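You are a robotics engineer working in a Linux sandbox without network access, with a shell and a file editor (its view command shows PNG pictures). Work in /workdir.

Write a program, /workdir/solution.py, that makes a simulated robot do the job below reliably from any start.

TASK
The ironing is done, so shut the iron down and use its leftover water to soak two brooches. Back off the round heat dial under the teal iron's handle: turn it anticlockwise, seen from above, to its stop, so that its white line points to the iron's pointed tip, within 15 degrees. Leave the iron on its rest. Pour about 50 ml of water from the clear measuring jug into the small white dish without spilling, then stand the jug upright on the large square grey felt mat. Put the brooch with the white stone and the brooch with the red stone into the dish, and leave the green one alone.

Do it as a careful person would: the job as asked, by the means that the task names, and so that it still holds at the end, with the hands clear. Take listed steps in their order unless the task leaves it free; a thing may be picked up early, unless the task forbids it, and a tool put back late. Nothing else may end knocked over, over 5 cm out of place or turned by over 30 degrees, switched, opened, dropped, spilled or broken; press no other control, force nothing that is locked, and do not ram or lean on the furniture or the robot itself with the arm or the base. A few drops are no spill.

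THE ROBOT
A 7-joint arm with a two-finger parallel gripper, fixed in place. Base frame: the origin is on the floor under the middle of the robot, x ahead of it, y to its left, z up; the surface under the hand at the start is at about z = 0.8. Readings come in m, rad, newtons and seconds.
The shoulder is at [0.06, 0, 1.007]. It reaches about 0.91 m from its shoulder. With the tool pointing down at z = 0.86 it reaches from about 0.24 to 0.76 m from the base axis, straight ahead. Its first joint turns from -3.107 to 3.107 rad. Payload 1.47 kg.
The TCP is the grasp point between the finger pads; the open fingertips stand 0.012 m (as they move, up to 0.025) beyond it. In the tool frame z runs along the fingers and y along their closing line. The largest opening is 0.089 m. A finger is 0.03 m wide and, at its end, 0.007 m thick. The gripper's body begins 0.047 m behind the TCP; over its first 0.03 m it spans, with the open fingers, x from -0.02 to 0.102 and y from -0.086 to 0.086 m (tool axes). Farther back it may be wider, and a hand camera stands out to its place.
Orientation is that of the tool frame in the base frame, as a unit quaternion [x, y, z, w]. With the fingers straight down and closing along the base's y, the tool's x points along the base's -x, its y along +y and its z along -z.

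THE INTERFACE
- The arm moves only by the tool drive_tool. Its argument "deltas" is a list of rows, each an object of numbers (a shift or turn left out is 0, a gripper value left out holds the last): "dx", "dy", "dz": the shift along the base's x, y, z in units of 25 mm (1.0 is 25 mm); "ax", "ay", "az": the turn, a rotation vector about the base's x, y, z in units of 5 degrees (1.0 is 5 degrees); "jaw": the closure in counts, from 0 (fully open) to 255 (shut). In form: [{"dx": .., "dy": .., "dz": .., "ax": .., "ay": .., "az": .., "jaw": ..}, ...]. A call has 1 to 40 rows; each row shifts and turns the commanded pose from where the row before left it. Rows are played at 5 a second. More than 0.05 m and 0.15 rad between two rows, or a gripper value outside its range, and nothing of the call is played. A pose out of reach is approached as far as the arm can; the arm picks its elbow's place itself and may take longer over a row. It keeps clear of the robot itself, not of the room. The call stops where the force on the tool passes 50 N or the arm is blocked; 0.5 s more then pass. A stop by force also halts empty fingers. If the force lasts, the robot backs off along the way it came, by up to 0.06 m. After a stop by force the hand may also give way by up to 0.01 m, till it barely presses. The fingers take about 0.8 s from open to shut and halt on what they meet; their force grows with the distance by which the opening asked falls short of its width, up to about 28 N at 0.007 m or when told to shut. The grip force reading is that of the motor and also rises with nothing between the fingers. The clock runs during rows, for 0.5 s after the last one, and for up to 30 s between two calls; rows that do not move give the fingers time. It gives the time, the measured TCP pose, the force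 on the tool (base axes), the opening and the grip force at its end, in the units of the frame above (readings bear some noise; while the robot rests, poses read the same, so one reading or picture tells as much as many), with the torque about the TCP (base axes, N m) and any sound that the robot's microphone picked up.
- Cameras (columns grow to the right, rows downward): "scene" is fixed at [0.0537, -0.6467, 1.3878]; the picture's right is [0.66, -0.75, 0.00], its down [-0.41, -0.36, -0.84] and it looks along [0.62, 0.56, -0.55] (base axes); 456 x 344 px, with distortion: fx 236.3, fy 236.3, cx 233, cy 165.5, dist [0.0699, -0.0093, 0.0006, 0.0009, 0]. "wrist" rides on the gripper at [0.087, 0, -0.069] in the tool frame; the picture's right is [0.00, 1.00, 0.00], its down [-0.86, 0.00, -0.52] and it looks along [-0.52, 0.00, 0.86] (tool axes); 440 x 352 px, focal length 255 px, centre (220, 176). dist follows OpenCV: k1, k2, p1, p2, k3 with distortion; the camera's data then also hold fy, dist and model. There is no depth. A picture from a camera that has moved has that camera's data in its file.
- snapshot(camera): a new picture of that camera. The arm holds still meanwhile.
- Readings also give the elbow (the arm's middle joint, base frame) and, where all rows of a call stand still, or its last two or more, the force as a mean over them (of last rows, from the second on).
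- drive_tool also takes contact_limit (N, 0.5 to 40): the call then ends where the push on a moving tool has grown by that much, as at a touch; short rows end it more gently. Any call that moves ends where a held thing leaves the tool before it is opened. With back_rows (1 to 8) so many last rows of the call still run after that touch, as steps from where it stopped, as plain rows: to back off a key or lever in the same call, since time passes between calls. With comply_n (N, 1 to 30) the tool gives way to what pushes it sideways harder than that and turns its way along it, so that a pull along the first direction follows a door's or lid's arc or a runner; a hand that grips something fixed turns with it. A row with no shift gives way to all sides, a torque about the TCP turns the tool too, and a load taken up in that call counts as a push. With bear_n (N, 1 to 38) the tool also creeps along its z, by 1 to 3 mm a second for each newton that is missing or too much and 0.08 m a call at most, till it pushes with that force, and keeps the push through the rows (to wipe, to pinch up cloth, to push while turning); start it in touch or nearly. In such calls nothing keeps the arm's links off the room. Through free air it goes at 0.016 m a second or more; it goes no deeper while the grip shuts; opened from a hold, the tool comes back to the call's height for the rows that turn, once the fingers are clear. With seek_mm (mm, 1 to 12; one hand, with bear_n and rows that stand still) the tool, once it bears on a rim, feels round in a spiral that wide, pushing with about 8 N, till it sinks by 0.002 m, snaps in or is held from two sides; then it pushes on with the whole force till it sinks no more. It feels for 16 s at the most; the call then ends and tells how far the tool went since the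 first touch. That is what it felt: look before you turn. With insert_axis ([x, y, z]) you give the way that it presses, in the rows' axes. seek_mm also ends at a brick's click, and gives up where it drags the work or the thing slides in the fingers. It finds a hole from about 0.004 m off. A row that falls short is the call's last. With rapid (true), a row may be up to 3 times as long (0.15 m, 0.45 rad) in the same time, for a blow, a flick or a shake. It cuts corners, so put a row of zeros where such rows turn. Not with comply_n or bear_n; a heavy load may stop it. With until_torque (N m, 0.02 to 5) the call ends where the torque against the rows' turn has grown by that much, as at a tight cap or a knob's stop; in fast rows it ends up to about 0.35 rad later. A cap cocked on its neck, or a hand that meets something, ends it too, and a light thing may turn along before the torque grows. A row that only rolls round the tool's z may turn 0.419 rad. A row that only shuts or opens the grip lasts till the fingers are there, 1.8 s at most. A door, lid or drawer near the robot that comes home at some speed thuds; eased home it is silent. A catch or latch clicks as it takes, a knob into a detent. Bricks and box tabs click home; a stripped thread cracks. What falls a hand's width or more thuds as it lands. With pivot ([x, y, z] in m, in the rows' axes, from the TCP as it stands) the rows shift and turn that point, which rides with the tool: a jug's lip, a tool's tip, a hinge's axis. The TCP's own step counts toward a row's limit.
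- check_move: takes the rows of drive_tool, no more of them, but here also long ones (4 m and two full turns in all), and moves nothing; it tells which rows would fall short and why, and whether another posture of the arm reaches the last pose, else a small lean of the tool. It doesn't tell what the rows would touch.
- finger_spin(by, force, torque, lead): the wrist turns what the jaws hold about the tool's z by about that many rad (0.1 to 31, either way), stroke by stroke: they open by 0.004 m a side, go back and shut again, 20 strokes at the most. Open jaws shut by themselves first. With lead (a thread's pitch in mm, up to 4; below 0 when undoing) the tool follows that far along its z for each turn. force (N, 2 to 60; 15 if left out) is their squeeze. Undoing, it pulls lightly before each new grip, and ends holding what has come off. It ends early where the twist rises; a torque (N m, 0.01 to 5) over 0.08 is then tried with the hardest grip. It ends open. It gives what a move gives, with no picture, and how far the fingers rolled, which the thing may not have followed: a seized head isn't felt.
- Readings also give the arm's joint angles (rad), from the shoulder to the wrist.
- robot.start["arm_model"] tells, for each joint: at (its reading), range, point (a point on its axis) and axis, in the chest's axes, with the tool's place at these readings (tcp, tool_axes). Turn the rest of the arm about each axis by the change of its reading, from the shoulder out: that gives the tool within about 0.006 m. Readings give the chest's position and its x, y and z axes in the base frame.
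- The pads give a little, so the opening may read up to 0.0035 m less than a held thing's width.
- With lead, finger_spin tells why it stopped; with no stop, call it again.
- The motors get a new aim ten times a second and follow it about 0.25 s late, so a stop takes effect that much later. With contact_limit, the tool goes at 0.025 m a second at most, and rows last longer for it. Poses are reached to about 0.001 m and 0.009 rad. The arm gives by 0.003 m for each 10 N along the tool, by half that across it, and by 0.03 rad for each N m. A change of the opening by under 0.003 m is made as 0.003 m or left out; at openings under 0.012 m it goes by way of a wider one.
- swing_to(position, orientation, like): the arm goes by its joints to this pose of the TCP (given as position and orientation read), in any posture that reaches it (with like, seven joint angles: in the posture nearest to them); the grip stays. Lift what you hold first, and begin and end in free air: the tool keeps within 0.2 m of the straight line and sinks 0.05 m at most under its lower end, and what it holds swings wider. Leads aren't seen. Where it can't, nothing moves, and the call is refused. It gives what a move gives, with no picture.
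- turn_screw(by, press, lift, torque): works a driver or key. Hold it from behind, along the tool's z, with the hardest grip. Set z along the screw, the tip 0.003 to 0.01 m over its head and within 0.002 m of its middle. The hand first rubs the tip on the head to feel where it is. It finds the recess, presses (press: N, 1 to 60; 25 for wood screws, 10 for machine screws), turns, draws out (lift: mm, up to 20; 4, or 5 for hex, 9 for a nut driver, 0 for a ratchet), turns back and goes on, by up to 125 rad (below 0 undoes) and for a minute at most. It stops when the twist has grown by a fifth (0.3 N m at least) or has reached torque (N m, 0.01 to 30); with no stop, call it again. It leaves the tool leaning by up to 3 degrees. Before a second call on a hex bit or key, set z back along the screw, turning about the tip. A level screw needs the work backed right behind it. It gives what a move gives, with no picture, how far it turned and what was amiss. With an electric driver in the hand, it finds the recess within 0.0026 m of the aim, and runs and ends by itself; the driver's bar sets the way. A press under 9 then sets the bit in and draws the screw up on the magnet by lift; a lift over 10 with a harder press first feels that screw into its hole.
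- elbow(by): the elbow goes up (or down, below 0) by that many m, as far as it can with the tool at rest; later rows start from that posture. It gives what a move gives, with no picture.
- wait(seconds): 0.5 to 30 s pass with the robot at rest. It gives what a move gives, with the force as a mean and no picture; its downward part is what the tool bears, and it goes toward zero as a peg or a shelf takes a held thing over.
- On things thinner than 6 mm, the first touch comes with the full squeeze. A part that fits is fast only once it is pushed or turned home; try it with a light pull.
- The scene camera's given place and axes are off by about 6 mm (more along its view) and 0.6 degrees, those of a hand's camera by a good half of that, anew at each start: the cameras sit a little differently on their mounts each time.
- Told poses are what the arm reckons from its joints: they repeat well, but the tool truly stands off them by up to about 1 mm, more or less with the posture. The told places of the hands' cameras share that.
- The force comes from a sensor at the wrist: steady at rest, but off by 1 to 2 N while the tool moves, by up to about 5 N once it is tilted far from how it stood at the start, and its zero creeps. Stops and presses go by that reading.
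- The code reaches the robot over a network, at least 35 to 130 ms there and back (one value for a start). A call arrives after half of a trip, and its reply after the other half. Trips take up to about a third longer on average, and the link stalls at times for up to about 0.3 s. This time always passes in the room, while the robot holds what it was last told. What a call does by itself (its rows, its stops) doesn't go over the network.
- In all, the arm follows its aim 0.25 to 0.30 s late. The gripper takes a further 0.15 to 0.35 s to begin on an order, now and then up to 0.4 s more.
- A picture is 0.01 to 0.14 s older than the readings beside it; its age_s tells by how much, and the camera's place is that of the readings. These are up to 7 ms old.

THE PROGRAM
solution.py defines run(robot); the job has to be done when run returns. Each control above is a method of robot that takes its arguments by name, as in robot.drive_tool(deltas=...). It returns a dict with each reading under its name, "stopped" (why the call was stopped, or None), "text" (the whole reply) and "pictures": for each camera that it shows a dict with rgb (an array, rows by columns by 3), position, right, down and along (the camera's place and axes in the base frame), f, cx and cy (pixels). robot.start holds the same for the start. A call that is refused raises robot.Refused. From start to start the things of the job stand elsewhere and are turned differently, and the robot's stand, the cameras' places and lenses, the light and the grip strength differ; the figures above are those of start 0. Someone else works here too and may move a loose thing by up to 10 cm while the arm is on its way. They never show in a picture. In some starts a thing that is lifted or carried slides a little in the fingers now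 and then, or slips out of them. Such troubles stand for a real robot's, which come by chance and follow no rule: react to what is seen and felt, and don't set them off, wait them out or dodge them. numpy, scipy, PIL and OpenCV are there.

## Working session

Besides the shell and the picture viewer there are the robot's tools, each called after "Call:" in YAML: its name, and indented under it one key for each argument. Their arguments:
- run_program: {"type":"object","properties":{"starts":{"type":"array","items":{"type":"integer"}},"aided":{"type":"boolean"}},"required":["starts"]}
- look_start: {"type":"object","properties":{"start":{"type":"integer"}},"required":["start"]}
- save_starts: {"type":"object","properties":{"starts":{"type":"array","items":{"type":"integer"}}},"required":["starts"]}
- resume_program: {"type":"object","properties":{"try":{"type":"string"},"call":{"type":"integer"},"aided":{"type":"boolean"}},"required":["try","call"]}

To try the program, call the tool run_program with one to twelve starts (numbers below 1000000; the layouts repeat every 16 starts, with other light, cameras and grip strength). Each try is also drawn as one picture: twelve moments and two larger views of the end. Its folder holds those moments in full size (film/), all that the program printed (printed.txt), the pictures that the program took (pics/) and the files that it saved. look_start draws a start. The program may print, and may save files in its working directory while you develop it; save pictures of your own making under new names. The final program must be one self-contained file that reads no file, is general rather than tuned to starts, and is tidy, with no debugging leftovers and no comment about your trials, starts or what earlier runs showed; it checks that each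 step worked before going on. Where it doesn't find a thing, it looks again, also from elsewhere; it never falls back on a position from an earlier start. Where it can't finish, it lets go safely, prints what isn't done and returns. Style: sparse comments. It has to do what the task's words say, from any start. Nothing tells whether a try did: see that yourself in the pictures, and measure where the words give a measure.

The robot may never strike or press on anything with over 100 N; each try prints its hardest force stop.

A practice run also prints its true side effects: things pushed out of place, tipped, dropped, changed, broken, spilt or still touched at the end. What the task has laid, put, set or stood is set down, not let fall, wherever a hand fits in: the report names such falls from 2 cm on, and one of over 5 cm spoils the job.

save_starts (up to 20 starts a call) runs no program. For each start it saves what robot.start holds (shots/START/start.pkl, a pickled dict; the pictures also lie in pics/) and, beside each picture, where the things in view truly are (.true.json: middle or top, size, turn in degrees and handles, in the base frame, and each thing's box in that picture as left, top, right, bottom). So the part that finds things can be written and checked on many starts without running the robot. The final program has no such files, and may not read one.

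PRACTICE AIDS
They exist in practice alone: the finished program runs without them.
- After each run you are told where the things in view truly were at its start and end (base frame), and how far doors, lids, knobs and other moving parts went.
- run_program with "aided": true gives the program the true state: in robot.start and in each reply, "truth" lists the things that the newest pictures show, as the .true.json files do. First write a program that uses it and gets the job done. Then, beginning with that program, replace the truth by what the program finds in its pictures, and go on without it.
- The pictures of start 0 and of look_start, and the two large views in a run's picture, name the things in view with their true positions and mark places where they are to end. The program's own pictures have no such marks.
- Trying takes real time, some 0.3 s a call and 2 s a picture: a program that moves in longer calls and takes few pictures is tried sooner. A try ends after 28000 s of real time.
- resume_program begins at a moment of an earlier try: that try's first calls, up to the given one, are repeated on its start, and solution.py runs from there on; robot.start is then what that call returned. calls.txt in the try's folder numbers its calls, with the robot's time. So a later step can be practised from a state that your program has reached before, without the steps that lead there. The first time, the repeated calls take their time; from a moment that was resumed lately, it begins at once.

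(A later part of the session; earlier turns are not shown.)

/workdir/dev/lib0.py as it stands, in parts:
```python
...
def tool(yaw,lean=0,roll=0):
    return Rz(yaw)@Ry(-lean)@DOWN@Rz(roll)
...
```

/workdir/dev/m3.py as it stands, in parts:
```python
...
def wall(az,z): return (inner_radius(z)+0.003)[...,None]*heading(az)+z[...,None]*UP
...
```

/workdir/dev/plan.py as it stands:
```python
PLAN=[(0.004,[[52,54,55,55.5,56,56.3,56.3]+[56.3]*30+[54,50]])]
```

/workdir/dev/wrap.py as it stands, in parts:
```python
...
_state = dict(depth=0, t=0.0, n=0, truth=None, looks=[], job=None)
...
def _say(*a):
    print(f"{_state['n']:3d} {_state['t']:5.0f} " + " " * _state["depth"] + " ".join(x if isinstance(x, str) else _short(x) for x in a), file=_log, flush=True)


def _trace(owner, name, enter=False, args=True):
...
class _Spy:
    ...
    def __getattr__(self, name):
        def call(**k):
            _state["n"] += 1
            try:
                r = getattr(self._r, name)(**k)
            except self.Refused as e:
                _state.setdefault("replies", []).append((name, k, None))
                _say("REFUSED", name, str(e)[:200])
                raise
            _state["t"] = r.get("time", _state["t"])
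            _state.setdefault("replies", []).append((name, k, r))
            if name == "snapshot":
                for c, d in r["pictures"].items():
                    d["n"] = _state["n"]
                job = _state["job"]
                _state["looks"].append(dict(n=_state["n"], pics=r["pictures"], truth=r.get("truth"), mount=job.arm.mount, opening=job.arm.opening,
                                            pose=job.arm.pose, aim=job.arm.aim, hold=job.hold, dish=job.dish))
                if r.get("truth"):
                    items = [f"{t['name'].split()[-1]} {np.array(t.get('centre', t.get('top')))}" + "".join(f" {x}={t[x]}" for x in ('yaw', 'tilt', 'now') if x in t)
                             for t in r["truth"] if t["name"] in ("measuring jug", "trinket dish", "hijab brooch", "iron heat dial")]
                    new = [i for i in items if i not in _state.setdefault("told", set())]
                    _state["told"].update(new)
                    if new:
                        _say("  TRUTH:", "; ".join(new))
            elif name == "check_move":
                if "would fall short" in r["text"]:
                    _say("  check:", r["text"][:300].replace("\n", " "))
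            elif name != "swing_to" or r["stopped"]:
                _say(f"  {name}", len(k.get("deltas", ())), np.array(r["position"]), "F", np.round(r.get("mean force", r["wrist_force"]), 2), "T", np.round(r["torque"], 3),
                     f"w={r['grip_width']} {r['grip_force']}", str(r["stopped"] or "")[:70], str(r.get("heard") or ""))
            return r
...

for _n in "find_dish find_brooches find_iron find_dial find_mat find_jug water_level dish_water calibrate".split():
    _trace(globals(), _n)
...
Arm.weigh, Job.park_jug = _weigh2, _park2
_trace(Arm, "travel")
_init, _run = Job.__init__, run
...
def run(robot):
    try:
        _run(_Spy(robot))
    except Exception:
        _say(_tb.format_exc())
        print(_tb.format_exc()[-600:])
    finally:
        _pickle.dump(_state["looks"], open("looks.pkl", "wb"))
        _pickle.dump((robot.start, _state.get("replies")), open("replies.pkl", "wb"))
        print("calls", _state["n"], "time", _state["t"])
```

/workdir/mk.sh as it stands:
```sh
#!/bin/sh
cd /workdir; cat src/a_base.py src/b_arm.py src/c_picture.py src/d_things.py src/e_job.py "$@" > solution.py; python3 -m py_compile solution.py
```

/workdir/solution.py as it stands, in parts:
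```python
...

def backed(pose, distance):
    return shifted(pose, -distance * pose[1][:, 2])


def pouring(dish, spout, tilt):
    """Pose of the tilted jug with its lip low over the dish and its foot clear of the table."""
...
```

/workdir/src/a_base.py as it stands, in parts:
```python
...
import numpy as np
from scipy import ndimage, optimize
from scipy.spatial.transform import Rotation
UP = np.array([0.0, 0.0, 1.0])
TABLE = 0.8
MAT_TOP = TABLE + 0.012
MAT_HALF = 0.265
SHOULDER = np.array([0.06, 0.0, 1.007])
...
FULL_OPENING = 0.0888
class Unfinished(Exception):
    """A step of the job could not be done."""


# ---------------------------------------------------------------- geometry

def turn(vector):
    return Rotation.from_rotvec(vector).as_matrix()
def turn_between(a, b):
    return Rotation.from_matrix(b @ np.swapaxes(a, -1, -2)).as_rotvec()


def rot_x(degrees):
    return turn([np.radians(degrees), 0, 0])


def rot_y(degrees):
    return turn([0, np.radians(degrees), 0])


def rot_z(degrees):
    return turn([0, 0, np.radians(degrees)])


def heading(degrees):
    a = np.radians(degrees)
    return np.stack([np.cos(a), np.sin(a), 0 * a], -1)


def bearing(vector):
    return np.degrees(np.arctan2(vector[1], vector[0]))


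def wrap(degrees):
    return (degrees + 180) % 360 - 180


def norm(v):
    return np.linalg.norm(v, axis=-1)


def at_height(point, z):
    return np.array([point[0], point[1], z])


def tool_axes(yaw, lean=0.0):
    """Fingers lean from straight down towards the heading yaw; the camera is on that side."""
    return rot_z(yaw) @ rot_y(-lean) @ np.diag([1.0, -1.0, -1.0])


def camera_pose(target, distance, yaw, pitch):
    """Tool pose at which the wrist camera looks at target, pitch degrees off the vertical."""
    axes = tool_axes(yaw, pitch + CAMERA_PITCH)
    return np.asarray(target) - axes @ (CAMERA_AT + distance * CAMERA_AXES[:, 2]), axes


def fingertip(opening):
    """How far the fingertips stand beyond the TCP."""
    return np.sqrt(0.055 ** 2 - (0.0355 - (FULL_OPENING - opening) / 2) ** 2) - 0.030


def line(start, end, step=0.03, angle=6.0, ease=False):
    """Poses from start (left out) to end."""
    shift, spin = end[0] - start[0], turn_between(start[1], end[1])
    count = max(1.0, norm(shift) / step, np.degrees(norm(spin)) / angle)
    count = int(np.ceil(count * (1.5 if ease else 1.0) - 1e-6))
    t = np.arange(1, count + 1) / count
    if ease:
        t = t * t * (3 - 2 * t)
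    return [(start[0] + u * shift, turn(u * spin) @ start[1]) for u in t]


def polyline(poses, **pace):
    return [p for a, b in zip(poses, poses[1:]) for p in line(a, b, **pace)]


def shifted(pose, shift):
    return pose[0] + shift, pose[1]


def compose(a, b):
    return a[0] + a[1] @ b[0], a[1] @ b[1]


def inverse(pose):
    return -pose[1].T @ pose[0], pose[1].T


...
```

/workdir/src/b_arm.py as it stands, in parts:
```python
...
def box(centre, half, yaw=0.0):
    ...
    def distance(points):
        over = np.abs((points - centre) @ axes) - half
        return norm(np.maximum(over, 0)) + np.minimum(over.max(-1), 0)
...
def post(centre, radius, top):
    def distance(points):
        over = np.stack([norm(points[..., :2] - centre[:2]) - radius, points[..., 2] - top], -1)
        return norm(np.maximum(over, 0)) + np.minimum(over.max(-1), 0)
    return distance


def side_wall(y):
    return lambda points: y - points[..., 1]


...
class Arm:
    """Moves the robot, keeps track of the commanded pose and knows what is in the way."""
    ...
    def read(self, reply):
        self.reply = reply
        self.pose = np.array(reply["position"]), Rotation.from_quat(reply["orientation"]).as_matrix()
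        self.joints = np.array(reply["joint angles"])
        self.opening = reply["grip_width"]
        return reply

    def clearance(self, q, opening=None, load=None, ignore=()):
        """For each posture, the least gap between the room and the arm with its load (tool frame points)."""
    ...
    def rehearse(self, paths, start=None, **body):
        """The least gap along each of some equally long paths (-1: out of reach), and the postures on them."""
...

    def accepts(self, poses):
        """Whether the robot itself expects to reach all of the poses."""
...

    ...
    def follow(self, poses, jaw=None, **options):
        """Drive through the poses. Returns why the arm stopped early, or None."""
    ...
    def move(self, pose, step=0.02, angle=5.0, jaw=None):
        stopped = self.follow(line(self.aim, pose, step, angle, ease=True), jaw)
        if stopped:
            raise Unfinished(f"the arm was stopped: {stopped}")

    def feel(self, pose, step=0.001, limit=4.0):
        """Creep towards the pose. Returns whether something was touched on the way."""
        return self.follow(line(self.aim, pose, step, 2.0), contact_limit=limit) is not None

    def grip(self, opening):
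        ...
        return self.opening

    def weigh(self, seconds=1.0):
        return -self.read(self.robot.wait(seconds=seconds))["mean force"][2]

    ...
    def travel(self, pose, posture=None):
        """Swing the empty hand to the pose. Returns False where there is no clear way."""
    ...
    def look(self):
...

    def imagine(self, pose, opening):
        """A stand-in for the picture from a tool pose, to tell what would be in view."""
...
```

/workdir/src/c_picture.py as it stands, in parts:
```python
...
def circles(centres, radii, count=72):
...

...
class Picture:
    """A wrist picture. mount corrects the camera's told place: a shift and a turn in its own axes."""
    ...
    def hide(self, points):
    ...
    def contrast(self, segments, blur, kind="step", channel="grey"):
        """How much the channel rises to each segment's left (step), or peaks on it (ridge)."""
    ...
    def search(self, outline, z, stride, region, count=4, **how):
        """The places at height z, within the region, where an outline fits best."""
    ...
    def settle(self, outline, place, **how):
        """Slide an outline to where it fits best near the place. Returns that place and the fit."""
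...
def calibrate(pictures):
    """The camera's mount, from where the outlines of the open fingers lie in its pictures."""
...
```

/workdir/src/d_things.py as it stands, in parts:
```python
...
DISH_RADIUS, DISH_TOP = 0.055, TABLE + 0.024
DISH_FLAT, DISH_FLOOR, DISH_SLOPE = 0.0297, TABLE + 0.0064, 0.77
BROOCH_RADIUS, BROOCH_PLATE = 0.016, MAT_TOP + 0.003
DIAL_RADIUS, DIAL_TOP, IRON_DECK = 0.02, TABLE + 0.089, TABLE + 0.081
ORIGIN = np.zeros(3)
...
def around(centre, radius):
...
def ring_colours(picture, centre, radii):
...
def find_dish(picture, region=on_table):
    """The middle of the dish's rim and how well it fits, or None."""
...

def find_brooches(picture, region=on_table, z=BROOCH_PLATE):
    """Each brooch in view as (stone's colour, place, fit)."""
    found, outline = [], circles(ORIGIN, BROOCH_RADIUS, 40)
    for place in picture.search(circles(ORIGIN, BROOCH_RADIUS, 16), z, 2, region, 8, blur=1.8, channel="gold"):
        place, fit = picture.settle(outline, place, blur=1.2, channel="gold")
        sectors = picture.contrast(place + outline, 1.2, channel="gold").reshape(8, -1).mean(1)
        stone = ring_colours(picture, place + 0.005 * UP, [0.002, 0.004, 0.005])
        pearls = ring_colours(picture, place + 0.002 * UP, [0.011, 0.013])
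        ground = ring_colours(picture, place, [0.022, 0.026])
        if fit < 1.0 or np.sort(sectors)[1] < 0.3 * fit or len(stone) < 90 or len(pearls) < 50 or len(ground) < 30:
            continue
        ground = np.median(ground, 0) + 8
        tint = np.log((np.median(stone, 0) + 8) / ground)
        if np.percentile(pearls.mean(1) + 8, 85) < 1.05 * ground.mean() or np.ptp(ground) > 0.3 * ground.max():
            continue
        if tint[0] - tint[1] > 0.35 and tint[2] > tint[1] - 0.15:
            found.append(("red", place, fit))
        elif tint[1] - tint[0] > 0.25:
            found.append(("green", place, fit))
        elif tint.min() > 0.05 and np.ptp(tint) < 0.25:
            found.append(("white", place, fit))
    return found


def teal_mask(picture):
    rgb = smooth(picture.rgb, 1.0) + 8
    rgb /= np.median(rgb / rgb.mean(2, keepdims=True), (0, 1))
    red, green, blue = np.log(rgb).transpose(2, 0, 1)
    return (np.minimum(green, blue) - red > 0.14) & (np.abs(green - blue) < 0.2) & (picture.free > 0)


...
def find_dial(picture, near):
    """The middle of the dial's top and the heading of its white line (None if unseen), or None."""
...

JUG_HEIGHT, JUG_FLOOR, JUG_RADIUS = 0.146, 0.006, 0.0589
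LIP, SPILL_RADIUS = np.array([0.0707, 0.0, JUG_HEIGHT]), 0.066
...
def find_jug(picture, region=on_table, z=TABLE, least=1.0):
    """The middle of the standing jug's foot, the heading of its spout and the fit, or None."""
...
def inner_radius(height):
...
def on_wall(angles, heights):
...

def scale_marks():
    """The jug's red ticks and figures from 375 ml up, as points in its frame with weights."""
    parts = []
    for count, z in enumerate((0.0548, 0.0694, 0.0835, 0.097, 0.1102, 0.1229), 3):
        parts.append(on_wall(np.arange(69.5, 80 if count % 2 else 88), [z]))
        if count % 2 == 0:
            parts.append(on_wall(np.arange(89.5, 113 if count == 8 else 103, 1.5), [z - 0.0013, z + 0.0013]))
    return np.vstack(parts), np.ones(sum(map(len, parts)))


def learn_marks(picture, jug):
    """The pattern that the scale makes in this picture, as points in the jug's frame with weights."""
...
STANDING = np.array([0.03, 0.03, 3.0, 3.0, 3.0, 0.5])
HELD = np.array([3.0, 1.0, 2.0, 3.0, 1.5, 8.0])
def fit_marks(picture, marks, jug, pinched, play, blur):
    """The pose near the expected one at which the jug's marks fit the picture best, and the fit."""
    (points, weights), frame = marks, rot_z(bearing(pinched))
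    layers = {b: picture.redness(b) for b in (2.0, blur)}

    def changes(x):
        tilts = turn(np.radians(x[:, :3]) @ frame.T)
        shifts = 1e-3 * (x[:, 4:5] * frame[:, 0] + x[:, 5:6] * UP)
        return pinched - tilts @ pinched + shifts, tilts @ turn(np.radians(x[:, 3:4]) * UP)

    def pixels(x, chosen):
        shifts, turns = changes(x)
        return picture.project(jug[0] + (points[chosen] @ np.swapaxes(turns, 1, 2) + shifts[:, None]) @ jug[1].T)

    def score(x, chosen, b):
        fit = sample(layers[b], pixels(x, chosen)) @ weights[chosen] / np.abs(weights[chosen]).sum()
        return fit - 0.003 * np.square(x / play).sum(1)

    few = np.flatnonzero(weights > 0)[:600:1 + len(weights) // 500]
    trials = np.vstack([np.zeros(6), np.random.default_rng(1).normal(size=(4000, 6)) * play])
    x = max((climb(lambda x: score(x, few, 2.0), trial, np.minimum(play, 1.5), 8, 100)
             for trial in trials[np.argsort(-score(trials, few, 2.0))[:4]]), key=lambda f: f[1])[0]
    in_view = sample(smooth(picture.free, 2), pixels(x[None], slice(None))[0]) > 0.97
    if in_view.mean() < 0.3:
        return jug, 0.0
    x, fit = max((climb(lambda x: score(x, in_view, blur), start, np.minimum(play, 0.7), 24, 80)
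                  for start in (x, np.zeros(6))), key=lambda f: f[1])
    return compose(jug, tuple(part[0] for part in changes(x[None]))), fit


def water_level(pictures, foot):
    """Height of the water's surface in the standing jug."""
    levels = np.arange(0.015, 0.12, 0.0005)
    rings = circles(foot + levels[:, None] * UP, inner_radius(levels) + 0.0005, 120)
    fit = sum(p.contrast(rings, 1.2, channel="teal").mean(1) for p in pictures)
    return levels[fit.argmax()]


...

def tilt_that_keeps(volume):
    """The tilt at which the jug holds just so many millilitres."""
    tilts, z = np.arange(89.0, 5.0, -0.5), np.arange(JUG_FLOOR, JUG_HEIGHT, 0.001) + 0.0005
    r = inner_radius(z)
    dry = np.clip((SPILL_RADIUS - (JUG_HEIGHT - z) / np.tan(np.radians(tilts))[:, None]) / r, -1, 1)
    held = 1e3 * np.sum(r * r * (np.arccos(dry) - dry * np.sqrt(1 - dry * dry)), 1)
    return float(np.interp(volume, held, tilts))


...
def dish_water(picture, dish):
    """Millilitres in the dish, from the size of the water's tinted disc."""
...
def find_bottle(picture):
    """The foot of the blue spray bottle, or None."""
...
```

```bash
cd /workdir && grep -h "find_dial\|TRUTH: dial\|find_iron\|wind_dial =" runs/015_start{1,3,4,8,9,11}/log.txt | cut -c1-130 | grep -v None | head -70; sed -n 30,62p runs/015_start11/log.txt | cut -c1-170
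```

```text
  2     3    TRUTH: dial [0.665 0.29  0.885] now=170.0; jug [0.589 0.497 0.872] yaw=-30.0 tilt=0; dish [0.262 0.321 0.812] yaw=173
  6     7  - find_iron <pic 4> = ([0.5512 0.2675 0.818 ], 177.3, 0.5367) [0.0s]
  6     7  - find_iron <pic 6> = ([0.5185 0.286  0.818 ], -179.7, 0.7385) [0.0s]
  8    15   - find_iron <pic 8> = ([0.5196 0.2864 0.818 ], -179.4, 0.8834) [0.0s]
 11    20   - find_dial <pic 11> [0.6686 0.288  0.889 ] = ([0.6658 0.2895 0.889 ], 10) [0.1s]
 14    22  - find_dial <pic 14> [0.6658 0.2895 0.889 ] = ([0.6661 0.2901 0.889 ], 10) [0.1s]
 40    85  < wind_dial = True [0.1s]
 43    89    TRUTH: dial [0.664 0.29  0.885] now=0.3
 43    89  - find_dial <pic 43> [0.6658 0.2895 0.889 ] = ([0.6651 0.2897 0.889 ], 180) [0.1s]
  2     4    TRUTH: dial [0.665 0.19  0.885] now=170.0; jug [0.562 0.376 0.872] yaw=-167.0 tilt=0; dish [ 0.297 -0.014  0.812] yaw
  6     9  - find_iron <pic 4> = ([0.5151 0.1964 0.818 ], -179.9, 0.5771) [0.0s]
  6     9  - find_iron <pic 6> = ([0.5152 0.1877 0.818 ], -172, 0.7206) [0.0s]
  8    18   - find_iron <pic 8> = ([0.5164 0.189  0.818 ], -179.9, 0.8823) [0.0s]
 11    24   - find_dial <pic 11> [0.6654 0.1893 0.889 ] = ([0.664  0.1894 0.889 ], 10) [0.1s]
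 14    27  - find_dial <pic 14> [0.664  0.1894 0.889 ] = ([0.6641 0.1891 0.889 ], 10) [0.1s]
 32    74  < wind_dial = True [0.1s]
 35    78    TRUTH: dial [0.662 0.19  0.885] now=57.3
 35    78  - find_dial <pic 35> [0.664  0.1894 0.889 ] = ([0.6612 0.1899 0.889 ], 122) [0.1s]
 38    83   - find_iron <pic 38> = ([0.5144 0.1902 0.818 ], -179.6, 0.8963) [0.0s]
 41    89   - find_dial <pic 41> [0.6633 0.1914 0.889 ] = ([0.6612 0.1905 0.889 ], 122) [0.1s]
 44    91  - find_dial <pic 44> [0.6612 0.1905 0.889 ] = ([0.6615 0.1899 0.889 ], 122) [0.1s]
 54   114  < wind_dial = True [0.0s]
 57   118    TRUTH: dial [0.661 0.19  0.885] now=24.1
 57   118  - find_dial <pic 57> [0.6612 0.1905 0.889 ] = ([0.6604 0.1898 0.889 ], 155) [0.1s]
 60   123   - find_iron <pic 60> = ([0.5131 0.1899 0.818 ], -179.6, 0.8949) [0.0s]
 63   129   - find_dial <pic 63> [0.6621 0.191  0.889 ] = ([0.6602 0.1903 0.889 ], 156) [0.1s]
 66   131  - find_dial <pic 66> [0.6602 0.1903 0.889 ] = ([0.6608 0.19   0.889 ], 155) [0.1s]
 76   151  < wind_dial = True [0.0s]
 79   155    TRUTH: dial [0.661 0.19  0.885] now=0.6
 79   155  - find_dial <pic 79> [0.6602 0.1903 0.889 ] = ([0.6599 0.1904 0.889 ], 181) [0.1s]
  2     3    TRUTH: dial [0.665 0.24  0.885] now=170.0; jug [0.63  0.432 0.872] yaw=-91.0 tilt=0; dish [0.44  0.2   0.812] yaw=92.
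  6     8  - find_iron <pic 4> = ([0.5185 0.2426 0.818 ], 176.8, 0.5565) [0.0s]
  6     8  - find_iron <pic 6> = ([0.5189 0.2334 0.818 ], -179.9, 0.7269) [0.0s]
  8    17   - find_iron <pic 8> = ([0.5236 0.2373 0.818 ], -179.2, 0.888) [0.0s]
 11    23   - find_dial <pic 11> [0.6726 0.2393 0.889 ] = ([0.6655 0.2397 0.889 ], 8) [0.1s]
 14    25  - find_dial <pic 14> [0.6655 0.2397 0.889 ] = ([0.6654 0.2394 0.889 ], 9) [0.1s]
 40    96  < wind_dial = True [0.1s]
 43    99    TRUTH: dial [0.663 0.24  0.885] now=0.6
 43    99  - find_dial <pic 43> [0.6655 0.2397 0.889 ] = ([0.6629 0.24   0.889 ], 182) [0.1s]
  2     4    TRUTH: dial [0.665 0.24  0.885] now=170.0; jug [0.48  0.451 0.872] yaw=1.0 tilt=0; dish [ 0.318 -0.079  0.812] yaw=-1
  6     8  - find_iron <pic 4> = ([0.5154 0.2489 0.818 ], 176.6, 0.5543) [0.0s]
  6     8  - find_iron <pic 6> = ([0.5145 0.238  0.818 ], -180, 0.733) [0.0s]
 10    19   - find_iron <pic 10> = ([0.5166 0.2401 0.818 ], -179.6, 0.8876) [0.0s]
 13    25   - find_dial <pic 13> [0.6656 0.2412 0.889 ] = ([0.6637 0.2398 0.889 ], 10) [0.1s]
 16    27  - find_dial <pic 16> [0.6637 0.2398 0.889 ] = ([0.664  0.2402 0.889 ], 12) [0.1s]
 42    91  < wind_dial = True [0.1s]
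 45    94    TRUTH: dial [0.662 0.24  0.885] now=0.6
 45    94  - find_dial <pic 45> [0.6637 0.2398 0.889 ] = ([0.6608 0.2402 0.889 ], 179) [0.1s]
  2     4    TRUTH: dial [0.665 0.29  0.885] now=170.0; jug [0.656 0.488 0.872] yaw=163.0 tilt=0; dish [0.276 0.296 0.812] yaw=-13
  6     9  - find_iron <pic 4> = ([0.5337 0.2764 0.818 ], 177, 0.5429) [0.0s]
  6     9  - find_iron <pic 6> = ([0.5155 0.2867 0.818 ], -179.8, 0.754) [0.0s]
  8    17   - find_iron <pic 8> = ([0.5174 0.2868 0.818 ], -179.6, 0.8994) [0.0s]
 11    23   - find_dial <pic 11> [0.6664 0.2879 0.889 ] = ([0.6646 0.2901 0.889 ], 9) [0.1s]
 14    25  - find_dial <pic 14> [0.6646 0.2901 0.889 ] = ([0.6645 0.2896 0.889 ], 10) [0.1s]
 40    93  < wind_dial = True [0.1s]
 43    96    TRUTH: dial [0.662 0.29  0.885] now=0.5
 43    96  - find_dial <pic 43> [0.6646 0.2901 0.889 ] = ([0.6612 0.2902 0.889 ], 180) [0.1s]
  2     4    TRUTH: dial [0.665 0.24  0.885] now=170.0; jug [0.55  0.431 0.872] yaw=74.0 tilt=0; dish [0.348 0.158 0.812] yaw=23.0
  6     9  - find_iron <pic 4> = ([0.5172 0.2481 0.818 ], 176.7, 0.5536) [0.0s]
  6     9  - find_iron <pic 6> = ([0.5162 0.2381 0.818 ], -179.9, 0.7255) [0.0s]
 10    19   - find_iron <pic 10> = ([0.5161 0.2385 0.818 ], -179.9, 0.7255) [0.0s]
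 13    24   - find_dial <pic 13> [0.6651 0.2386 0.889 ] = ([0.665  0.2416 0.889 ], 8) [0.1s]
 16    27  - find_dial <pic 16> [0.665  0.2416 0.889 ] = ([0.6651 0.2413 0.889 ], 9) [0.1s]
 26    47  < wind_dial = True [0.0s]
 29    50    TRUTH: dial [0.665 0.24  0.885] now=143.9
 29    50  - find_dial <pic 29> [0.665  0.2416 0.889 ] = ([0.6651 0.2411 0.889 ], 36) [0.1s]
 34    58   - find_iron <pic 34> = ([0.5163 0.2381 0.818 ], 180, 0.7249) [0.0s]
 37    64   - find_dial <pic 37> [0.6653 0.238  0.889 ] = ([0.6652 0.2418 0.889 ], 34) [0.1s]
 40    66  - find_dial <pic 40> [0.6652 0.2418 0.889 ] = ([0.6652 0.2416 0.889 ], 36) [0.1s]
 50    86  < wind_dial = True [0.0s]
 12    24   - travel ([0.6652 0.1325 0.9274], R(x>90,z[-0.    0.99 -0.15])) = True [0.0s]
 13    24   - find_dial <pic 13> [0.6651 0.2386 0.889 ] = ([0.665  0.2416 0.889 ], 8) [0.1s]
 13    24  < see_dial = ([0.665  0.2416 0.889 ], 8, -269.9) [0.2s]
 14    25  - travel ([0.6651 0.1401 0.9412], R(x>90,z[-0.    0.99 -0.14])) = True [0.0s]
 15    27    drive_tool 3 [0.6651 0.1602 0.9113] F [ 4.1 -0.2 -0.3] T [0.05 0.07 0.62] w=0.054 0.0  
 16    27  - find_dial <pic 16> [0.665  0.2416 0.889 ] = ([0.6651 0.2413 0.889 ], 9) [0.1s]
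 16    27  > wind_dial [0.665  0.2415 0.889 ] -269.9
 17    29     drive_tool 8 [0.6643 0.1997 0.9049] F [ 3.5  0.  -0.3] T [0.05 0.06 0.52] w=0.054 0.0  
 18    32     drive_tool 18 [0.6647 0.1998 0.8996] F [4.1 0.1 0.6] T [0.07 0.05 0.62] w=0.054 0.1 stopped in row 12: the force on the tool changed by as much as was ask 
 19    33     drive_tool 2 [0.6649 0.1981 0.9027] F [ 4.  -0.3 -0.6] T [0.09 0.07 0.6 ] w=0.054 0.1  
 20    35     drive_tool 7 [0.6652 0.2267 0.9028] F [ 4.  -0.3 -0.4] T [0.06 0.07 0.59] w=0.054 0.0  
 21    38     drive_tool 10 [0.6593 0.227  0.9021] F [ 5.1 -1.2  0. ] T [-0.06  0.09  0.79] w=0.054 0.0  
 22    40     drive_tool 2 [0.6594 0.2274 0.9025] F [ 4.83 -0.55  0.45] T [-0.08  0.12  0.75] w=0.0396 17.5  
 23    43     drive_tool 18 [0.6655 0.2264 0.9021] F [3.8 0.4 0.1] T [0.03 0.08 0.54] w=0.0396 16.5 stopped in row 14: the torque grew by the amount asked; the commanded 
 24    45     drive_tool 2 [0.6656 0.2264 0.9021] F [ 3.65  0.29 -0.28] T [0.05 0.07 0.55] w=0.0545 0.1  
 25    46     drive_tool 2 [0.6656 0.2264 0.9021] F [ 3.67  0.25 -0.37] T [0.04 0.07 0.52] w=0.0545 0.0  
 26    47     drive_tool 2 [0.6651 0.226  0.9021] F [ 4.   0.2 -0.1] T [0.02 0.07 0.6 ] w=0.0545 0.1  
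 26    47  < wind_dial = True [0.0s]
 27    48    drive_tool 6 [0.6649 0.1906 0.903 ] F [ 3.8  0.3 -0.3] T [0.04 0.07 0.57] w=0.0545 0.0  
 28    50    drive_tool 5 [0.6654 0.1397 0.9413] F [ 3.9  0.1 -0.4] T [0.06 0.07 0.58] w=0.0545 0.1  
 29    50    TRUTH: dial [0.665 0.24  0.885] now=143.9
 29    50  - find_dial <pic 29> [0.665  0.2416 0.889 ] = ([0.6651 0.2411 0.889 ], 36) [0.1s]
 29    50  > see_dial
 31    56   - travel ([0.5975 0.2385 1.146 ], R(x>0,z[ 0.52  0.   -0.86])) = True [0.0s]
 32    56   - find_iron <pic 32> = None [0.0s]
 33    58   - travel ([0.5014 0.31   1.176 ], R(x>0,z[ 0.52  0.   -0.86])) = True [0.0s]
 34    58   - find_iron <pic 34> = ([0.5163 0.2381 0.818 ], 180, 0.7249) [0.0s]
 36    64   - travel ([0.6652 0.1319 0.9274], R(x>90,z[ 0.    0.99 -0.15])) = True [0.0s]
 37    64   - find_dial <pic 37> [0.6653 0.238  0.889 ] = ([0.6652 0.2418 0.889 ], 34) [0.1s]
 37    64  < see_dial = ([0.6652 0.2418 0.889 ], 34, 89.95) [0.2s]
 38    65  - travel ([0.6651 0.1403 0.9412], R(x>90,z[ 0.    0.99 -0.14])) = True [0.0s]
 39    66    drive_tool 3 [0.665  0.1605 0.9106] F [ 3.9 -0.1 -0.3] T [0.04 0.06 0.59] w=0.0545 0.0  
 40    66  - find_dial <pic 40> [0.6652 0.2418 0.889 ] = ([0.6652 0.2416 0.889 ], 36) [0.1s]
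```

```bash
cd /workdir && cp -r src dev/src_015 && python3 - <<'E'
s=open('src/a_base.py').read()
s=s.replace("from scipy import ndimage, optimize","from scipy import ndimage")
s=s.replace('''    """A step of the job could not be done."""
''','''    """A step of the job could not be done."""


class Slipped(Unfinished):
    """The held thing left the fingers."""
''')
s=s.replace('''def polyline(poses, **pace):
    return [p for a, b in zip(poses, poses[1:]) for p in line(a, b, **pace)]


''','')
s=s.replace('''def compose(a, b):''','''def backed(pose, distance):
    return shifted(pose, -distance * pose[1][:, 2])


def compose(a, b):''')
s=s.replace('''def line(start, end, step=0.03, angle=6.0, ease=False):
    """Poses from start (left out) to end."""''','''def line(start, end, step, angle=5.0, ease=True):
    """Poses from start (left out) to end."""''')
open('src/a_base.py','w').write(s)

s=open('src/b_arm.py').read()
s=s.replace("line(self.aim, pose, step, angle, ease=True)","line(self.aim, pose, step, angle)").replace("line(self.aim, pose, step, 2.0)","line(self.aim, pose, step, 2.0, ease=False)")
s=s.replace('''    def weigh(self, seconds=1.0):
''','''    def rest(self, seconds=1.0):
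        """Stand still. Returns the weight on the tool."""
''')
open('src/b_arm.py','w').write(s)

s=open('src/d_things.py').read()
a=s.index("def find_brooches"); b=s.index("def teal_mask")
s=s[:a]+'''def stone_colour(picture, place):
    stone = ring_colours(picture, place + 0.005 * UP, [0.002, 0.004, 0.005])
    pearls = ring_colours(picture, place + 0.002 * UP, [0.011, 0.013])
    ground = ring_colours(picture, place, [0.022, 0.026])
    if len(stone) < 90 or len(pearls) < 50 or len(ground) < 30:
        return None
    ground = np.median(ground, 0) + 8
    tint = np.log((np.median(stone, 0) + 8) / ground)
    if np.percentile(pearls.mean(1) + 8, 85) < 1.05 * ground.mean() or np.ptp(ground) > 0.3 * ground.max():
        return None
    if tint[0] - tint[1] > 0.35 and tint[2] > tint[1] - 0.15:
        return "red"
    if tint[1] - tint[0] > 0.25:
        return "green"
    return "white" if tint.min() > 0.05 and np.ptp(tint) < 0.25 else None


def find_brooches(picture, region=on_table, ground=MAT_TOP, least=1.0):
    """The gilt discs in view, best first, as (stone's colour or None, place on the ground, fit)."""
    found, outline = [], circles(ORIGIN, BROOCH_RADIUS, 40)
    for place in picture.search(outline[::2], ground + 0.003, 2, region, 8, blur=1.8, channel="gold"):
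        place, fit = picture.settle(outline, place, blur=1.2, channel="gold")
        sectors = picture.contrast(place + outline, 1.2, channel="gold").reshape(8, -1).mean(1)
        if fit > least and np.sort(sectors)[1] > 0.3 * fit:
            found.append((stone_colour(picture, place), at_height(place, ground), fit))
    found.sort(key=lambda f: -f[2])
    return [f for i, f in enumerate(found) if all(norm(f[1] - better[1]) > 0.018 for better in found[:i])]


'''+s[b:]
s=s.replace("BROOCH_RADIUS, BROOCH_PLATE = 0.016, MAT_TOP + 0.003","BROOCH_RADIUS = 0.016")
s=s.replace('''    return compose(jug, tuple(part[0] for part in changes(x[None]))), fit
''','''    before, after = pixels(np.array([0 * x, x]), in_view)
    if norm(after - before).mean() < 1.0:
        x = x / 2  # a change of under a pixel is partly grain
    return compose(jug, tuple(part[0] for part in changes(x[None]))), fit
''')
a=s.index("def water_level"); b=s.index("def tilt_that_keeps")
s=s[:a]+'''def jug_water(pictures, jug):
    """Millilitres in the upright jug, from the height of the water's tinted edge."""
    levels = np.arange(0.015, 0.12, 0.0002)
    rings = circles(jug[0] + levels[:, None] * jug[1][:, 2], inner_radius(levels) + 0.0005, 120)
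    level = levels[sum(p.contrast(rings, 1.2, channel="teal").mean(1) for p in pictures).argmax()]
    a, b = inner_radius(JUG_FLOOR), inner_radius(level)
    return 1e6 * np.pi * (level - JUG_FLOOR) * (a * a + a * b + b * b) / 3


'''+s[b:]
s=s.replace('''def scale_marks():''','''def scale_marks():''')
s=s.replace("JUG_HEIGHT, JUG_FLOOR, JUG_RADIUS = 0.146, 0.006, 0.0589","JUG_HEIGHT, JUG_FLOOR, JUG_RADIUS, JUG_GRAMS = 0.146, 0.006, 0.0589, 180")
open('src/d_things.py','w').write(s)
E
cat > src/e_job.py <<'E'


# ---------------------------------------------------------------- poses for the work

WANTED_ML = 50.0
WALL_GRIP = 0.006
CENTRE = np.array([0.42, 0.05, TABLE])
SURVEY = [camera_pose([x, y, TABLE], distance, 0, pitch) for x, y, distance, pitch in (
    (0.29, 0.1, 0.5, -26), (0.56, -0.12, 0.48, 0), (0.54, 0.31, 0.48, 0), (0.42, 0.36, 0.45, -12),
    (0.66, 0.36, 0.44, 10), (0.3, -0.2, 0.45, -22), (0.72, -0.05, 0.42, 8), (0.48, 0.08, 0.42, -10))]

JUG_WALL = np.vstack([on_wall(np.arange(0, 360, 20.0), [0, 0.035, 0.07, 0.11, JUG_HEIGHT]), LIP])
JUG_HANDLE = np.array([(-x, y, z) for x in (0.06, 0.101) for y in (-0.01, 0.01) for z in (0.03, 0.085, 0.139)])
JUG_POINTS = np.vstack([JUG_WALL, JUG_HANDLE])
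BROOCH_POINTS = BROOCH_RADIUS * heading(np.arange(0, 360, 60.0))


def views_of(place, distance):
    """Several tool poses from which to look at a place."""
    out = bearing(place - SHOULDER)
    return [camera_pose(place, distance * far, out + yaw, pitch) for far, yaw, pitch in (
        (1, 0, -15), (1, 45, 0), (1, -20, 10), (1.15, 50, 20), (1.2, -45, 0), (1.3, 0, -28), (1.3, 20, 25))]


def fingers_at(point, yaw, lean, opening):
    """Tool pose that has the lowest edge of the fingertips at the point."""
    axes = tool_axes(yaw, lean)
    return point - axes @ [-0.015 * np.clip(lean / 12, -1, 1), 0, fingertip(opening)], axes


def pinch(angle, lean, side):
    """Tool pose, in the jug's frame, for a pinch of its wall so many degrees round from the spout."""
    depth = 0.024 - 0.03 * abs(np.sin(np.radians(lean)))
    axes = rot_z(angle) @ rot_y(3.0) @ rot_x(lean) @ np.array([[0, side, 0], [side, 0, 0], [0, 0, -1.0]])
    return heading(angle) * (JUG_RADIUS - 0.055 * depth) + (JUG_HEIGHT - depth) * UP, axes


def pouring(dish, spout, tilt):
    """Pose of the tilted jug with its lip low over the dish and its foot clear of the table."""
    t = np.radians(tilt)
    height = np.interp(tilt, [0, 15, 32], [0.042, 0.044, 0.024]) + JUG_HEIGHT * np.cos(t) - 0.019 * np.sin(t)
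    axes = rot_z(spout) @ rot_y(tilt)
    return at_height(dish, TABLE + height) + 0.004 * heading(spout) - axes @ LIP, axes


def yaw_of(pose):
    return bearing(pose[1][:, 0])


def tilt_of(pose):
    return np.degrees(np.arctan2(-pose[1][2, 0], pose[1][2, 2]))


def alike(a, b):
    return norm(a[0] - b[0]) < 0.009 and norm(turn_between(a[1], b[1])) < np.radians(9)


def in_tool(points, hold):
    return (points - hold[0]) @ hold[1]


# ---------------------------------------------------------------- the job

class Job:
    """Holds what is known of the room and does the steps."""

    def __init__(self, robot):
        self.arm = Arm(robot)
        self.room = self.arm.room
        self.dish = self.mat = self.iron = self.jug = self.marks = self.wall = None
        self.brooches, self.soaking = {}, 0
        self.water, self.poured, self.tipped = None, 0.0, False
        self.hold = self.load = None  # the tool's pose in the held thing's frame, and that thing's shape

    # ------------------------------------------------------------ looking

    def pictures(self, poses):
        for pose in poses:
            if self.arm.travel(pose):
                yield self.arm.look()

    def look_for(self, finder, poses, name):
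        for picture in self.pictures(poses):
            found = finder(picture)
            if found is not None:
                return found
        raise Unfinished(f"could not find the {name}")

    def support(self, place):
        """The place, put down on the mat or the table."""
        on_mat = np.abs((place - self.mat[0]) @ rot_z(self.mat[1]))[:2].max() < MAT_HALF
        return at_height(place, MAT_TOP if on_mat else TABLE)

    def note_dish(self, place):
        self.dish = place
        self.room["dish"] = post(place, DISH_RADIUS, DISH_TOP)

    def note_brooch(self, colour, place):
        self.brooches[colour] = place = self.support(place)
        self.room["brooch " + colour] = post(place, BROOCH_RADIUS, place[2] + 0.01)

    def note_iron(self, tip, nose):
        self.iron = tip, nose
        for name, start, end, width, top in (
                ("rest", -0.016, 0.285, 0.07, 0.006), ("nose", -0.005, 0.06, 0.035, 0.075),
                ("body", 0.06, 0.278, 0.058, 0.085), ("handle", 0.068, 0.25, 0.018, 0.16)):
            middle = at_height(tip, TABLE) - (start + end) / 2 * heading(nose)
            self.room["iron " + name] = box(middle, [(end - start) / 2, width, top], nose)

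    def note_jug(self, foot, spout):
        foot = self.support(foot)
        self.jug = foot, rot_z(spout)
        self.room["jug body"] = post(foot + 0.005 * heading(spout), 0.066, foot[2] + JUG_HEIGHT)
        self.room["jug handle"] = box(foot - 0.08 * heading(spout), [0.021, 0.01, 0.139], spout)
        self.note_wall(max(self.wall, (foot + JUG_POINTS @ self.jug[1].T)[:, 1].max()))

    def note_wall(self, y):
        """The space beyond the farthest thing on the table's left counts as wall."""
        self.wall = y
        self.room["wall"] = side_wall(y + 0.025)

    def survey(self):
        arm, best = self.arm, {}
        self.note_wall(max(0.48, arm.pose[0][1] + 0.06))
        self.room["unknown"] = box([0.85, 0.2, TABLE], [0.45, 0.6, 0.225])
        if arm.opening < FULL_OPENING - 0.002:
            arm.grip(FULL_OPENING)
        views = self.pictures(SURVEY)
        first = list(itertools.islice(views, 3))
        mount, fit = calibrate(first or [arm.look()])
        if fit > 0.8:
            arm.mount = mount
        needed = {"dish", "mat", "iron", "jug", "red", "white"}
        finders = {"dish": find_dish, "mat": find_mat, "iron": find_iron, "jug": find_jug}
        for count, picture in enumerate(itertools.chain([Picture(p.data, arm.mount) for p in first], views), 1):
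            sights = [(name, finder(picture)) for name, finder in finders.items()]
            for name, found in sights + [(f[0], f[1:]) for f in find_brooches(picture) if f[0]]:
                if found is not None and (name not in best or found[-1] > best[name][-1]):
                    best[name] = found
            bottle = find_bottle(picture)
            if bottle is not None:
                self.room["bottle"] = post(bottle, 0.06, TABLE + 0.23)
            if count >= len(first) and needed | {"green"} <= best.keys():
                break
        if needed - best.keys():
            raise Unfinished("could not find: " + ", ".join(sorted(needed - best.keys())))
        del self.room["unknown"]
        self.mat = best["mat"][:2]
        self.room["mat"] = box(at_height(self.mat[0], TABLE), [MAT_HALF, MAT_HALF, MAT_TOP - TABLE], self.mat[1])
        self.note_wall(0.45)
        self.note_dish(best["dish"][0])
        self.note_iron(*best["iron"][:2])
        self.note_jug(*best["jug"][:2])
        for colour in best.keys() & {"red", "white", "green"}:
            self.note_brooch(colour, best[colour][0])

    # ------------------------------------------------------------ the dial

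    def see_dial(self):
        """The dial's place, its line's heading and the heading from which the hand gets at it."""
        for _ in range(3):
            tip, nose = self.iron
            middle = at_height(tip - 0.12 * heading(nose), TABLE + 0.05)
            above = [camera_pose(middle, 0.4, nose + 180, 0)] + SURVEY[2:]
            self.note_iron(*self.look_for(find_iron, above, "iron")[:2])
            tip, nose = self.iron
            guess = at_height(tip - 0.149 * heading(nose), DIAL_TOP)
            side = min(nose - 90, nose + 90, key=lambda a: abs(wrap(a - bearing(guess - SHOULDER))))
            for picture in self.pictures(camera_pose(guess, d, side + a, p)
                                         for d, a, p in ((0.21, 0, 50), (0.23, -15, 46), (0.28, 5, 48))):
                found = find_dial(picture, guess)
                if found is not None and norm(found[0] - guess) < 0.025:
                    return found[0], found[1], side
                if found is not None:
                    break
        raise Unfinished("could not find the dial")

    def turn_dial(self):
        arm, felt = self.arm, 0
        for _ in range(5):
            dial, mark, side = self.see_dial()
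            near = fingers_at(at_height(dial, IRON_DECK + 0.012) - 0.06 * heading(side), side, 82, 0.04)
            outside = shifted(near, 0.03 * UP - 0.02 * heading(side))
            if not arm.travel(outside):
                raise Unfinished("the dial is out of reach")
            arm.move(near, jaw=100)
            found = find_dial(arm.look(), dial)
            if found is None or norm(found[0] - dial) > 0.008:
                arm.move(outside)
                continue
            mark = mark if found[1] is None else found[1]
            to_go = None if mark is None else (self.iron[1] - mark + 20) % 360 - 20
            stopped = self.wind_dial((dial + found[0]) / 2, side, to_go)
            arm.move(shifted(arm.aim, -0.035 * heading(side)), 0.01)
            arm.move(outside)
            found = find_dial(arm.look(), dial)
            if found is not None and found[1] is not None:
                if abs(wrap(found[1] - self.iron[1])) < (9 if stopped else 4):
                    return
            elif stopped and (felt := felt + 1) == 3:
                return
        raise Unfinished("the dial is not at its stop")

    def wind_dial(self, dial, side, to_go):
        """Reach in under the handle and turn the dial stroke by stroke. Returns whether it met the stop."""
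        arm = self.arm

        def pose(yaw, z, depth=0.006):
            return fingers_at(at_height(dial, z) + depth * heading(yaw), yaw, 82, 0.04)

        # The gap under the handle is narrow, so its floor is found by touch.
        if arm.feel(pose(side, IRON_DECK + 0.006, -0.021), 0.005) \
                or not arm.feel(pose(side, IRON_DECK - 0.006, -0.021), 0.0007, 3):
            return False
        z = (arm.pose[0] + arm.pose[1] @ [-0.015, 0, fingertip(arm.opening)])[2] + 0.0025
        arm.move(pose(side, z, -0.021))
        if arm.feel(pose(side, z), 0.004, 5):
            return False
        # The torque reading drifts as the hand turns; only a short stroke can feel for the stop finely.
        strokes_to_make = [(14, 0.15)] * (25 if to_go is None else 2)
        if to_go is not None and to_go > 8:
            count = int(np.ceil((to_go - 4) / 36))
            strokes_to_make[:0] = [((to_go - 4) / count, 0.45)] * count
        stopped = False
        for sweep, torque in strokes_to_make:
            angles = side + sweep * np.linspace(-0.6, 0.4, int(sweep / 2) + 2)
            arm.move(pose(angles[0], z), angle=3.5)
            gripped = arm.grip(0.0365) > 0.038
            stopped = gripped and arm.follow([pose(a, z) for a in angles[1:]], until_torque=torque) is not None
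            arm.grip(0.054)
            if stopped or not gripped:
                break
        arm.move(pose(side, z), angle=3.5)
        return stopped

    # ------------------------------------------------------------ carrying

    def held_pose(self, measured=False):
        return compose(self.arm.pose if measured else self.arm.aim, inverse(self.hold))

    def in_hand(self, poses):
        return [compose(pose, self.hold) for pose in poses]

    def way_to(self, goal):
        """Poses that take the held thing upright to the goal, low and clear of all else; or None."""
        arm, start, load = self.arm, self.held_pose(), in_tool(self.load, self.hold)
        spin, out = wrap(yaw_of(goal) - yaw_of(start)), bearing(start[0] - SHOULDER)
        hubs = [[SHOULDER + r * heading(out + a)] for a in (10, 20, 0, -15) for r in (0.4, 0.5)]
        detours = [[]] + hubs + [[CENTRE]] + [hub + [CENTRE] for hub in hubs]
        needed = min(0.012, arm.clearance(arm.joints[None], load=load)[0] - 0.003)
        for level, vias, total in itertools.product((0.04, 0.065, 0.11, 0.17), detours,
                                                    (spin, spin - np.copysign(360, spin))):
            if abs(total) > 320:
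                continue
            z = max(TABLE + level, min(start[0][2], goal[0][2]))
            places = np.array([start[0], *(at_height(via, z) for via in vias), goal[0]])
            places[:, 2] = np.maximum(places[:, 2], z)
            lengths = np.r_[0, np.cumsum(norm(np.diff(places, axis=0)) + 1e-3)]
            begin, end = lengths[1] if vias else 0, lengths[-1]
            count = int(1.4 * max(end / 0.018, abs(total) / 4 * end / (end - begin), 2))
            s = end * (1 - np.cos(np.linspace(0, np.pi, count + 1))) / 2
            points = np.stack([np.interp(s, lengths, coordinate) for coordinate in places.T], 1)
            turns = yaw_of(start) + total * np.interp(s, [begin, end], [0, 1])
            across = [(point, rot_z(a)) for point, a in zip(points, turns)]
            way = line(start, across[0], 0.012, 4) + across[1:] + line(across[-1], goal, 0.012, 4)
            poses = self.in_hand(way)
            if arm.rehearse([poses[::2] + poses[-1:]], arm.joints, load=load)[0][0] >= needed and arm.accepts(poses):
                return way
        return None

    def carry(self, way):
        stopped = self.arm.follow(self.in_hand(way))
        if stopped:
            self.arm.rest()
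        if self.arm.opening < (0.0015 if self.load is JUG_POINTS else 0.02):
            raise Slipped("a thing slipped out of the fingers")
        if stopped:
            raise Unfinished(f"the arm was stopped: {stopped}")

    def carry_to_one_of(self, goals):
        way = next(filter(None, map(self.way_to, itertools.islice(goals, 12))), None)
        if way is not None:
            self.carry(way)
        return way is not None

    def release(self, opening):
        """Open the fingers and draw them back. Returns where the held thing was."""
        pose, self.hold = self.held_pose(True), None
        self.arm.grip(opening)
        self.arm.move(backed(self.arm.aim, 0.075), 0.012)
        return pose

    def face_dish(self, goals, look):
        """Carry the held thing to one of goals(), with the dish in view, wherever that now is."""
        last = self.dish
        guesses = [last + 0.09 * heading(a) for a in range(0, 360, 60)]
        for _ in range(12):
            picture = look() if self.carry_to_one_of(goals()) else None
            found = picture and find_dish(picture, around(last, 0.16))
            if found:
                shift = norm(found[0] - self.dish)
                self.note_dish(found[0])
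                if shift < 0.01:
                    return picture
            elif guesses:
                self.note_dish(guesses.pop())
            else:
                break
        self.note_dish(last)
        raise Unfinished("could not get to the dish")

    # ------------------------------------------------------------ taking and standing the jug

    def see_jug(self):
        """Find the standing jug from two sides. Returns the millilitres in it."""
        for _ in range(4):
            guess, pictures, finds = self.jug[0], [], []
            for picture in self.pictures(views_of(guess + 0.11 * UP, 0.26)[1:]):
                found = find_jug(picture, around(guess, 0.14), guess[2], 1.0 if guess[2] == TABLE else 0.5)
                if found is not None:
                    pictures.append(picture)
                    finds.append(found)
                    agreeing = [i for i, other in enumerate(finds) if norm(other[0] - found[0]) < 0.006]
                    if len(agreeing) > 1:
                        self.note_jug(*max((finds[i] for i in agreeing), key=lambda f: f[2])[:2])
                        return jug_water([pictures[i] for i in agreeing], self.jug)
                    if norm(found[0] - guess) > 0.03 and found[2] > 1.0:
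                        break
            self.note_jug(*(finds[-1] if finds else self.look_for(find_jug, SURVEY[2:] + SURVEY[:2], "jug"))[:2])
        raise Unfinished("could not find the jug")

    def jug_stands(self, picture, hold):
        """Whether its scale or its rim shows the jug where it is thought to stand."""
        pose, fit = fit_marks(picture, scale_marks(), self.jug, hold[0], STANDING, 1.5)
        if fit > 0.65:
            return alike(pose, self.jug)
        found = find_jug(picture, around(self.jug[0], 0.03), self.jug[0][2], 0.55)
        return found is not None and alike((found[0], rot_z(found[1])), self.jug)

    def sight_places(self, hold):
        """Places below the held jug, in its frame, at which a dish is in full view; nearest to the lip first."""
        view = self.arm.imagine(hold, WALL_GRIP)
        view.hide(JUG_WALL)
        view.hide(JUG_HANDLE)
        span = np.arange(-0.24, 0.25, 0.02)
        places = np.array(list(itertools.product(span, span, (-0.018, -0.04, -0.07, -0.11))))
        places = places[view.seen(circles(places, np.full(len(places), DISH_RADIUS + 0.006), 24)[:, :, 0]).all(1)]
        return places[np.argsort(norm((places - [LIP[0], 0, 0]) * [1, 1, 1.5]))]

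    def pour_places(self, hold):
        """Poses of the upright jug, best first, that show the dish and from which it can be poured into."""
        arm, spouts = self.arm, np.arange(0.0, 360.0, 10.0)
        body = dict(opening=WALL_GRIP, load=in_tool(JUG_POINTS, hold), ignore=("jug", "dish"))
        tilts = np.linspace(0, tilt_that_keeps(self.water - WANTED_ML) + 3, 12)
        gaps, trails = arm.rehearse([[compose(pouring(self.dish, s, t), hold) for t in tilts] for s in spouts], **body)
        good = gaps > 0.008
        ease = ndimage.gaussian_filter1d(good * np.minimum(gaps, 0.02), 2.5, mode="wrap")
        ease *= np.interp(self.dish[0] - LIP[0] * heading(spouts)[:, 0], [0.2, 0.27], [0.7, 1])
        places = self.sight_places(hold)[:60:3]
        for i in [i for i in np.argsort(-ease) if good[i] and len(places)]:
            foot, axes = pouring(self.dish, spouts[i], 0)
            looks = self.dish - places @ axes.T
            paths = [[compose((point, axes), hold) for point in np.linspace(foot, look, 7)] for look in looks]
            clear = (arm.rehearse(paths, trails[i, 0], **body)[0] > 0.012) & (looks[:, 0] > 0.24)
            if clear.any():
                yield looks[clear.argmax()], axes

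    def pinches(self):
        """Holds on the jug that are in reach and let it be poured, each with the posture to start from."""
        options = [(sign * angle, lean, -sign * facing) for angle in (150, 140, 130, 120, 105, 90, 75)
                   for sign in (1, -1) for lean in (0, 10, -10, 20, -20, 30, -30, 40, -40) for facing in (1, -1)]
        options.sort(key=lambda o: abs(abs(o[0]) - 140) / 30 + abs(o[1]) / 20 + 0.9 * (o[0] * o[2] > 0)
                     + 0.2 * (o[0] < 0))
        holds = [pinch(*option) for option in options]
        grasps = [compose(self.jug, hold) for hold in holds]
        paths = [[backed(g, 0.08), backed(g, 0.04), g, shifted(g, 0.03 * UP), shifted(g, 0.055 * UP)] for g in grasps]
        gaps, trails = self.arm.rehearse(paths, opening=0.03, ignore=("jug body",))
        for i in np.flatnonzero(gaps > 0.005):
            if next(self.pour_places(holds[i]), None) is not None:
                yield holds[i], trails[i, 0]

    def take_jug(self):
        arm, doubts = self.arm, 0
        for _ in range(8):
            self.water = self.poured + self.see_jug()
            arm.grip(0.03)
            choices = itertools.islice(self.pinches(), doubts // 2 * 3, None)
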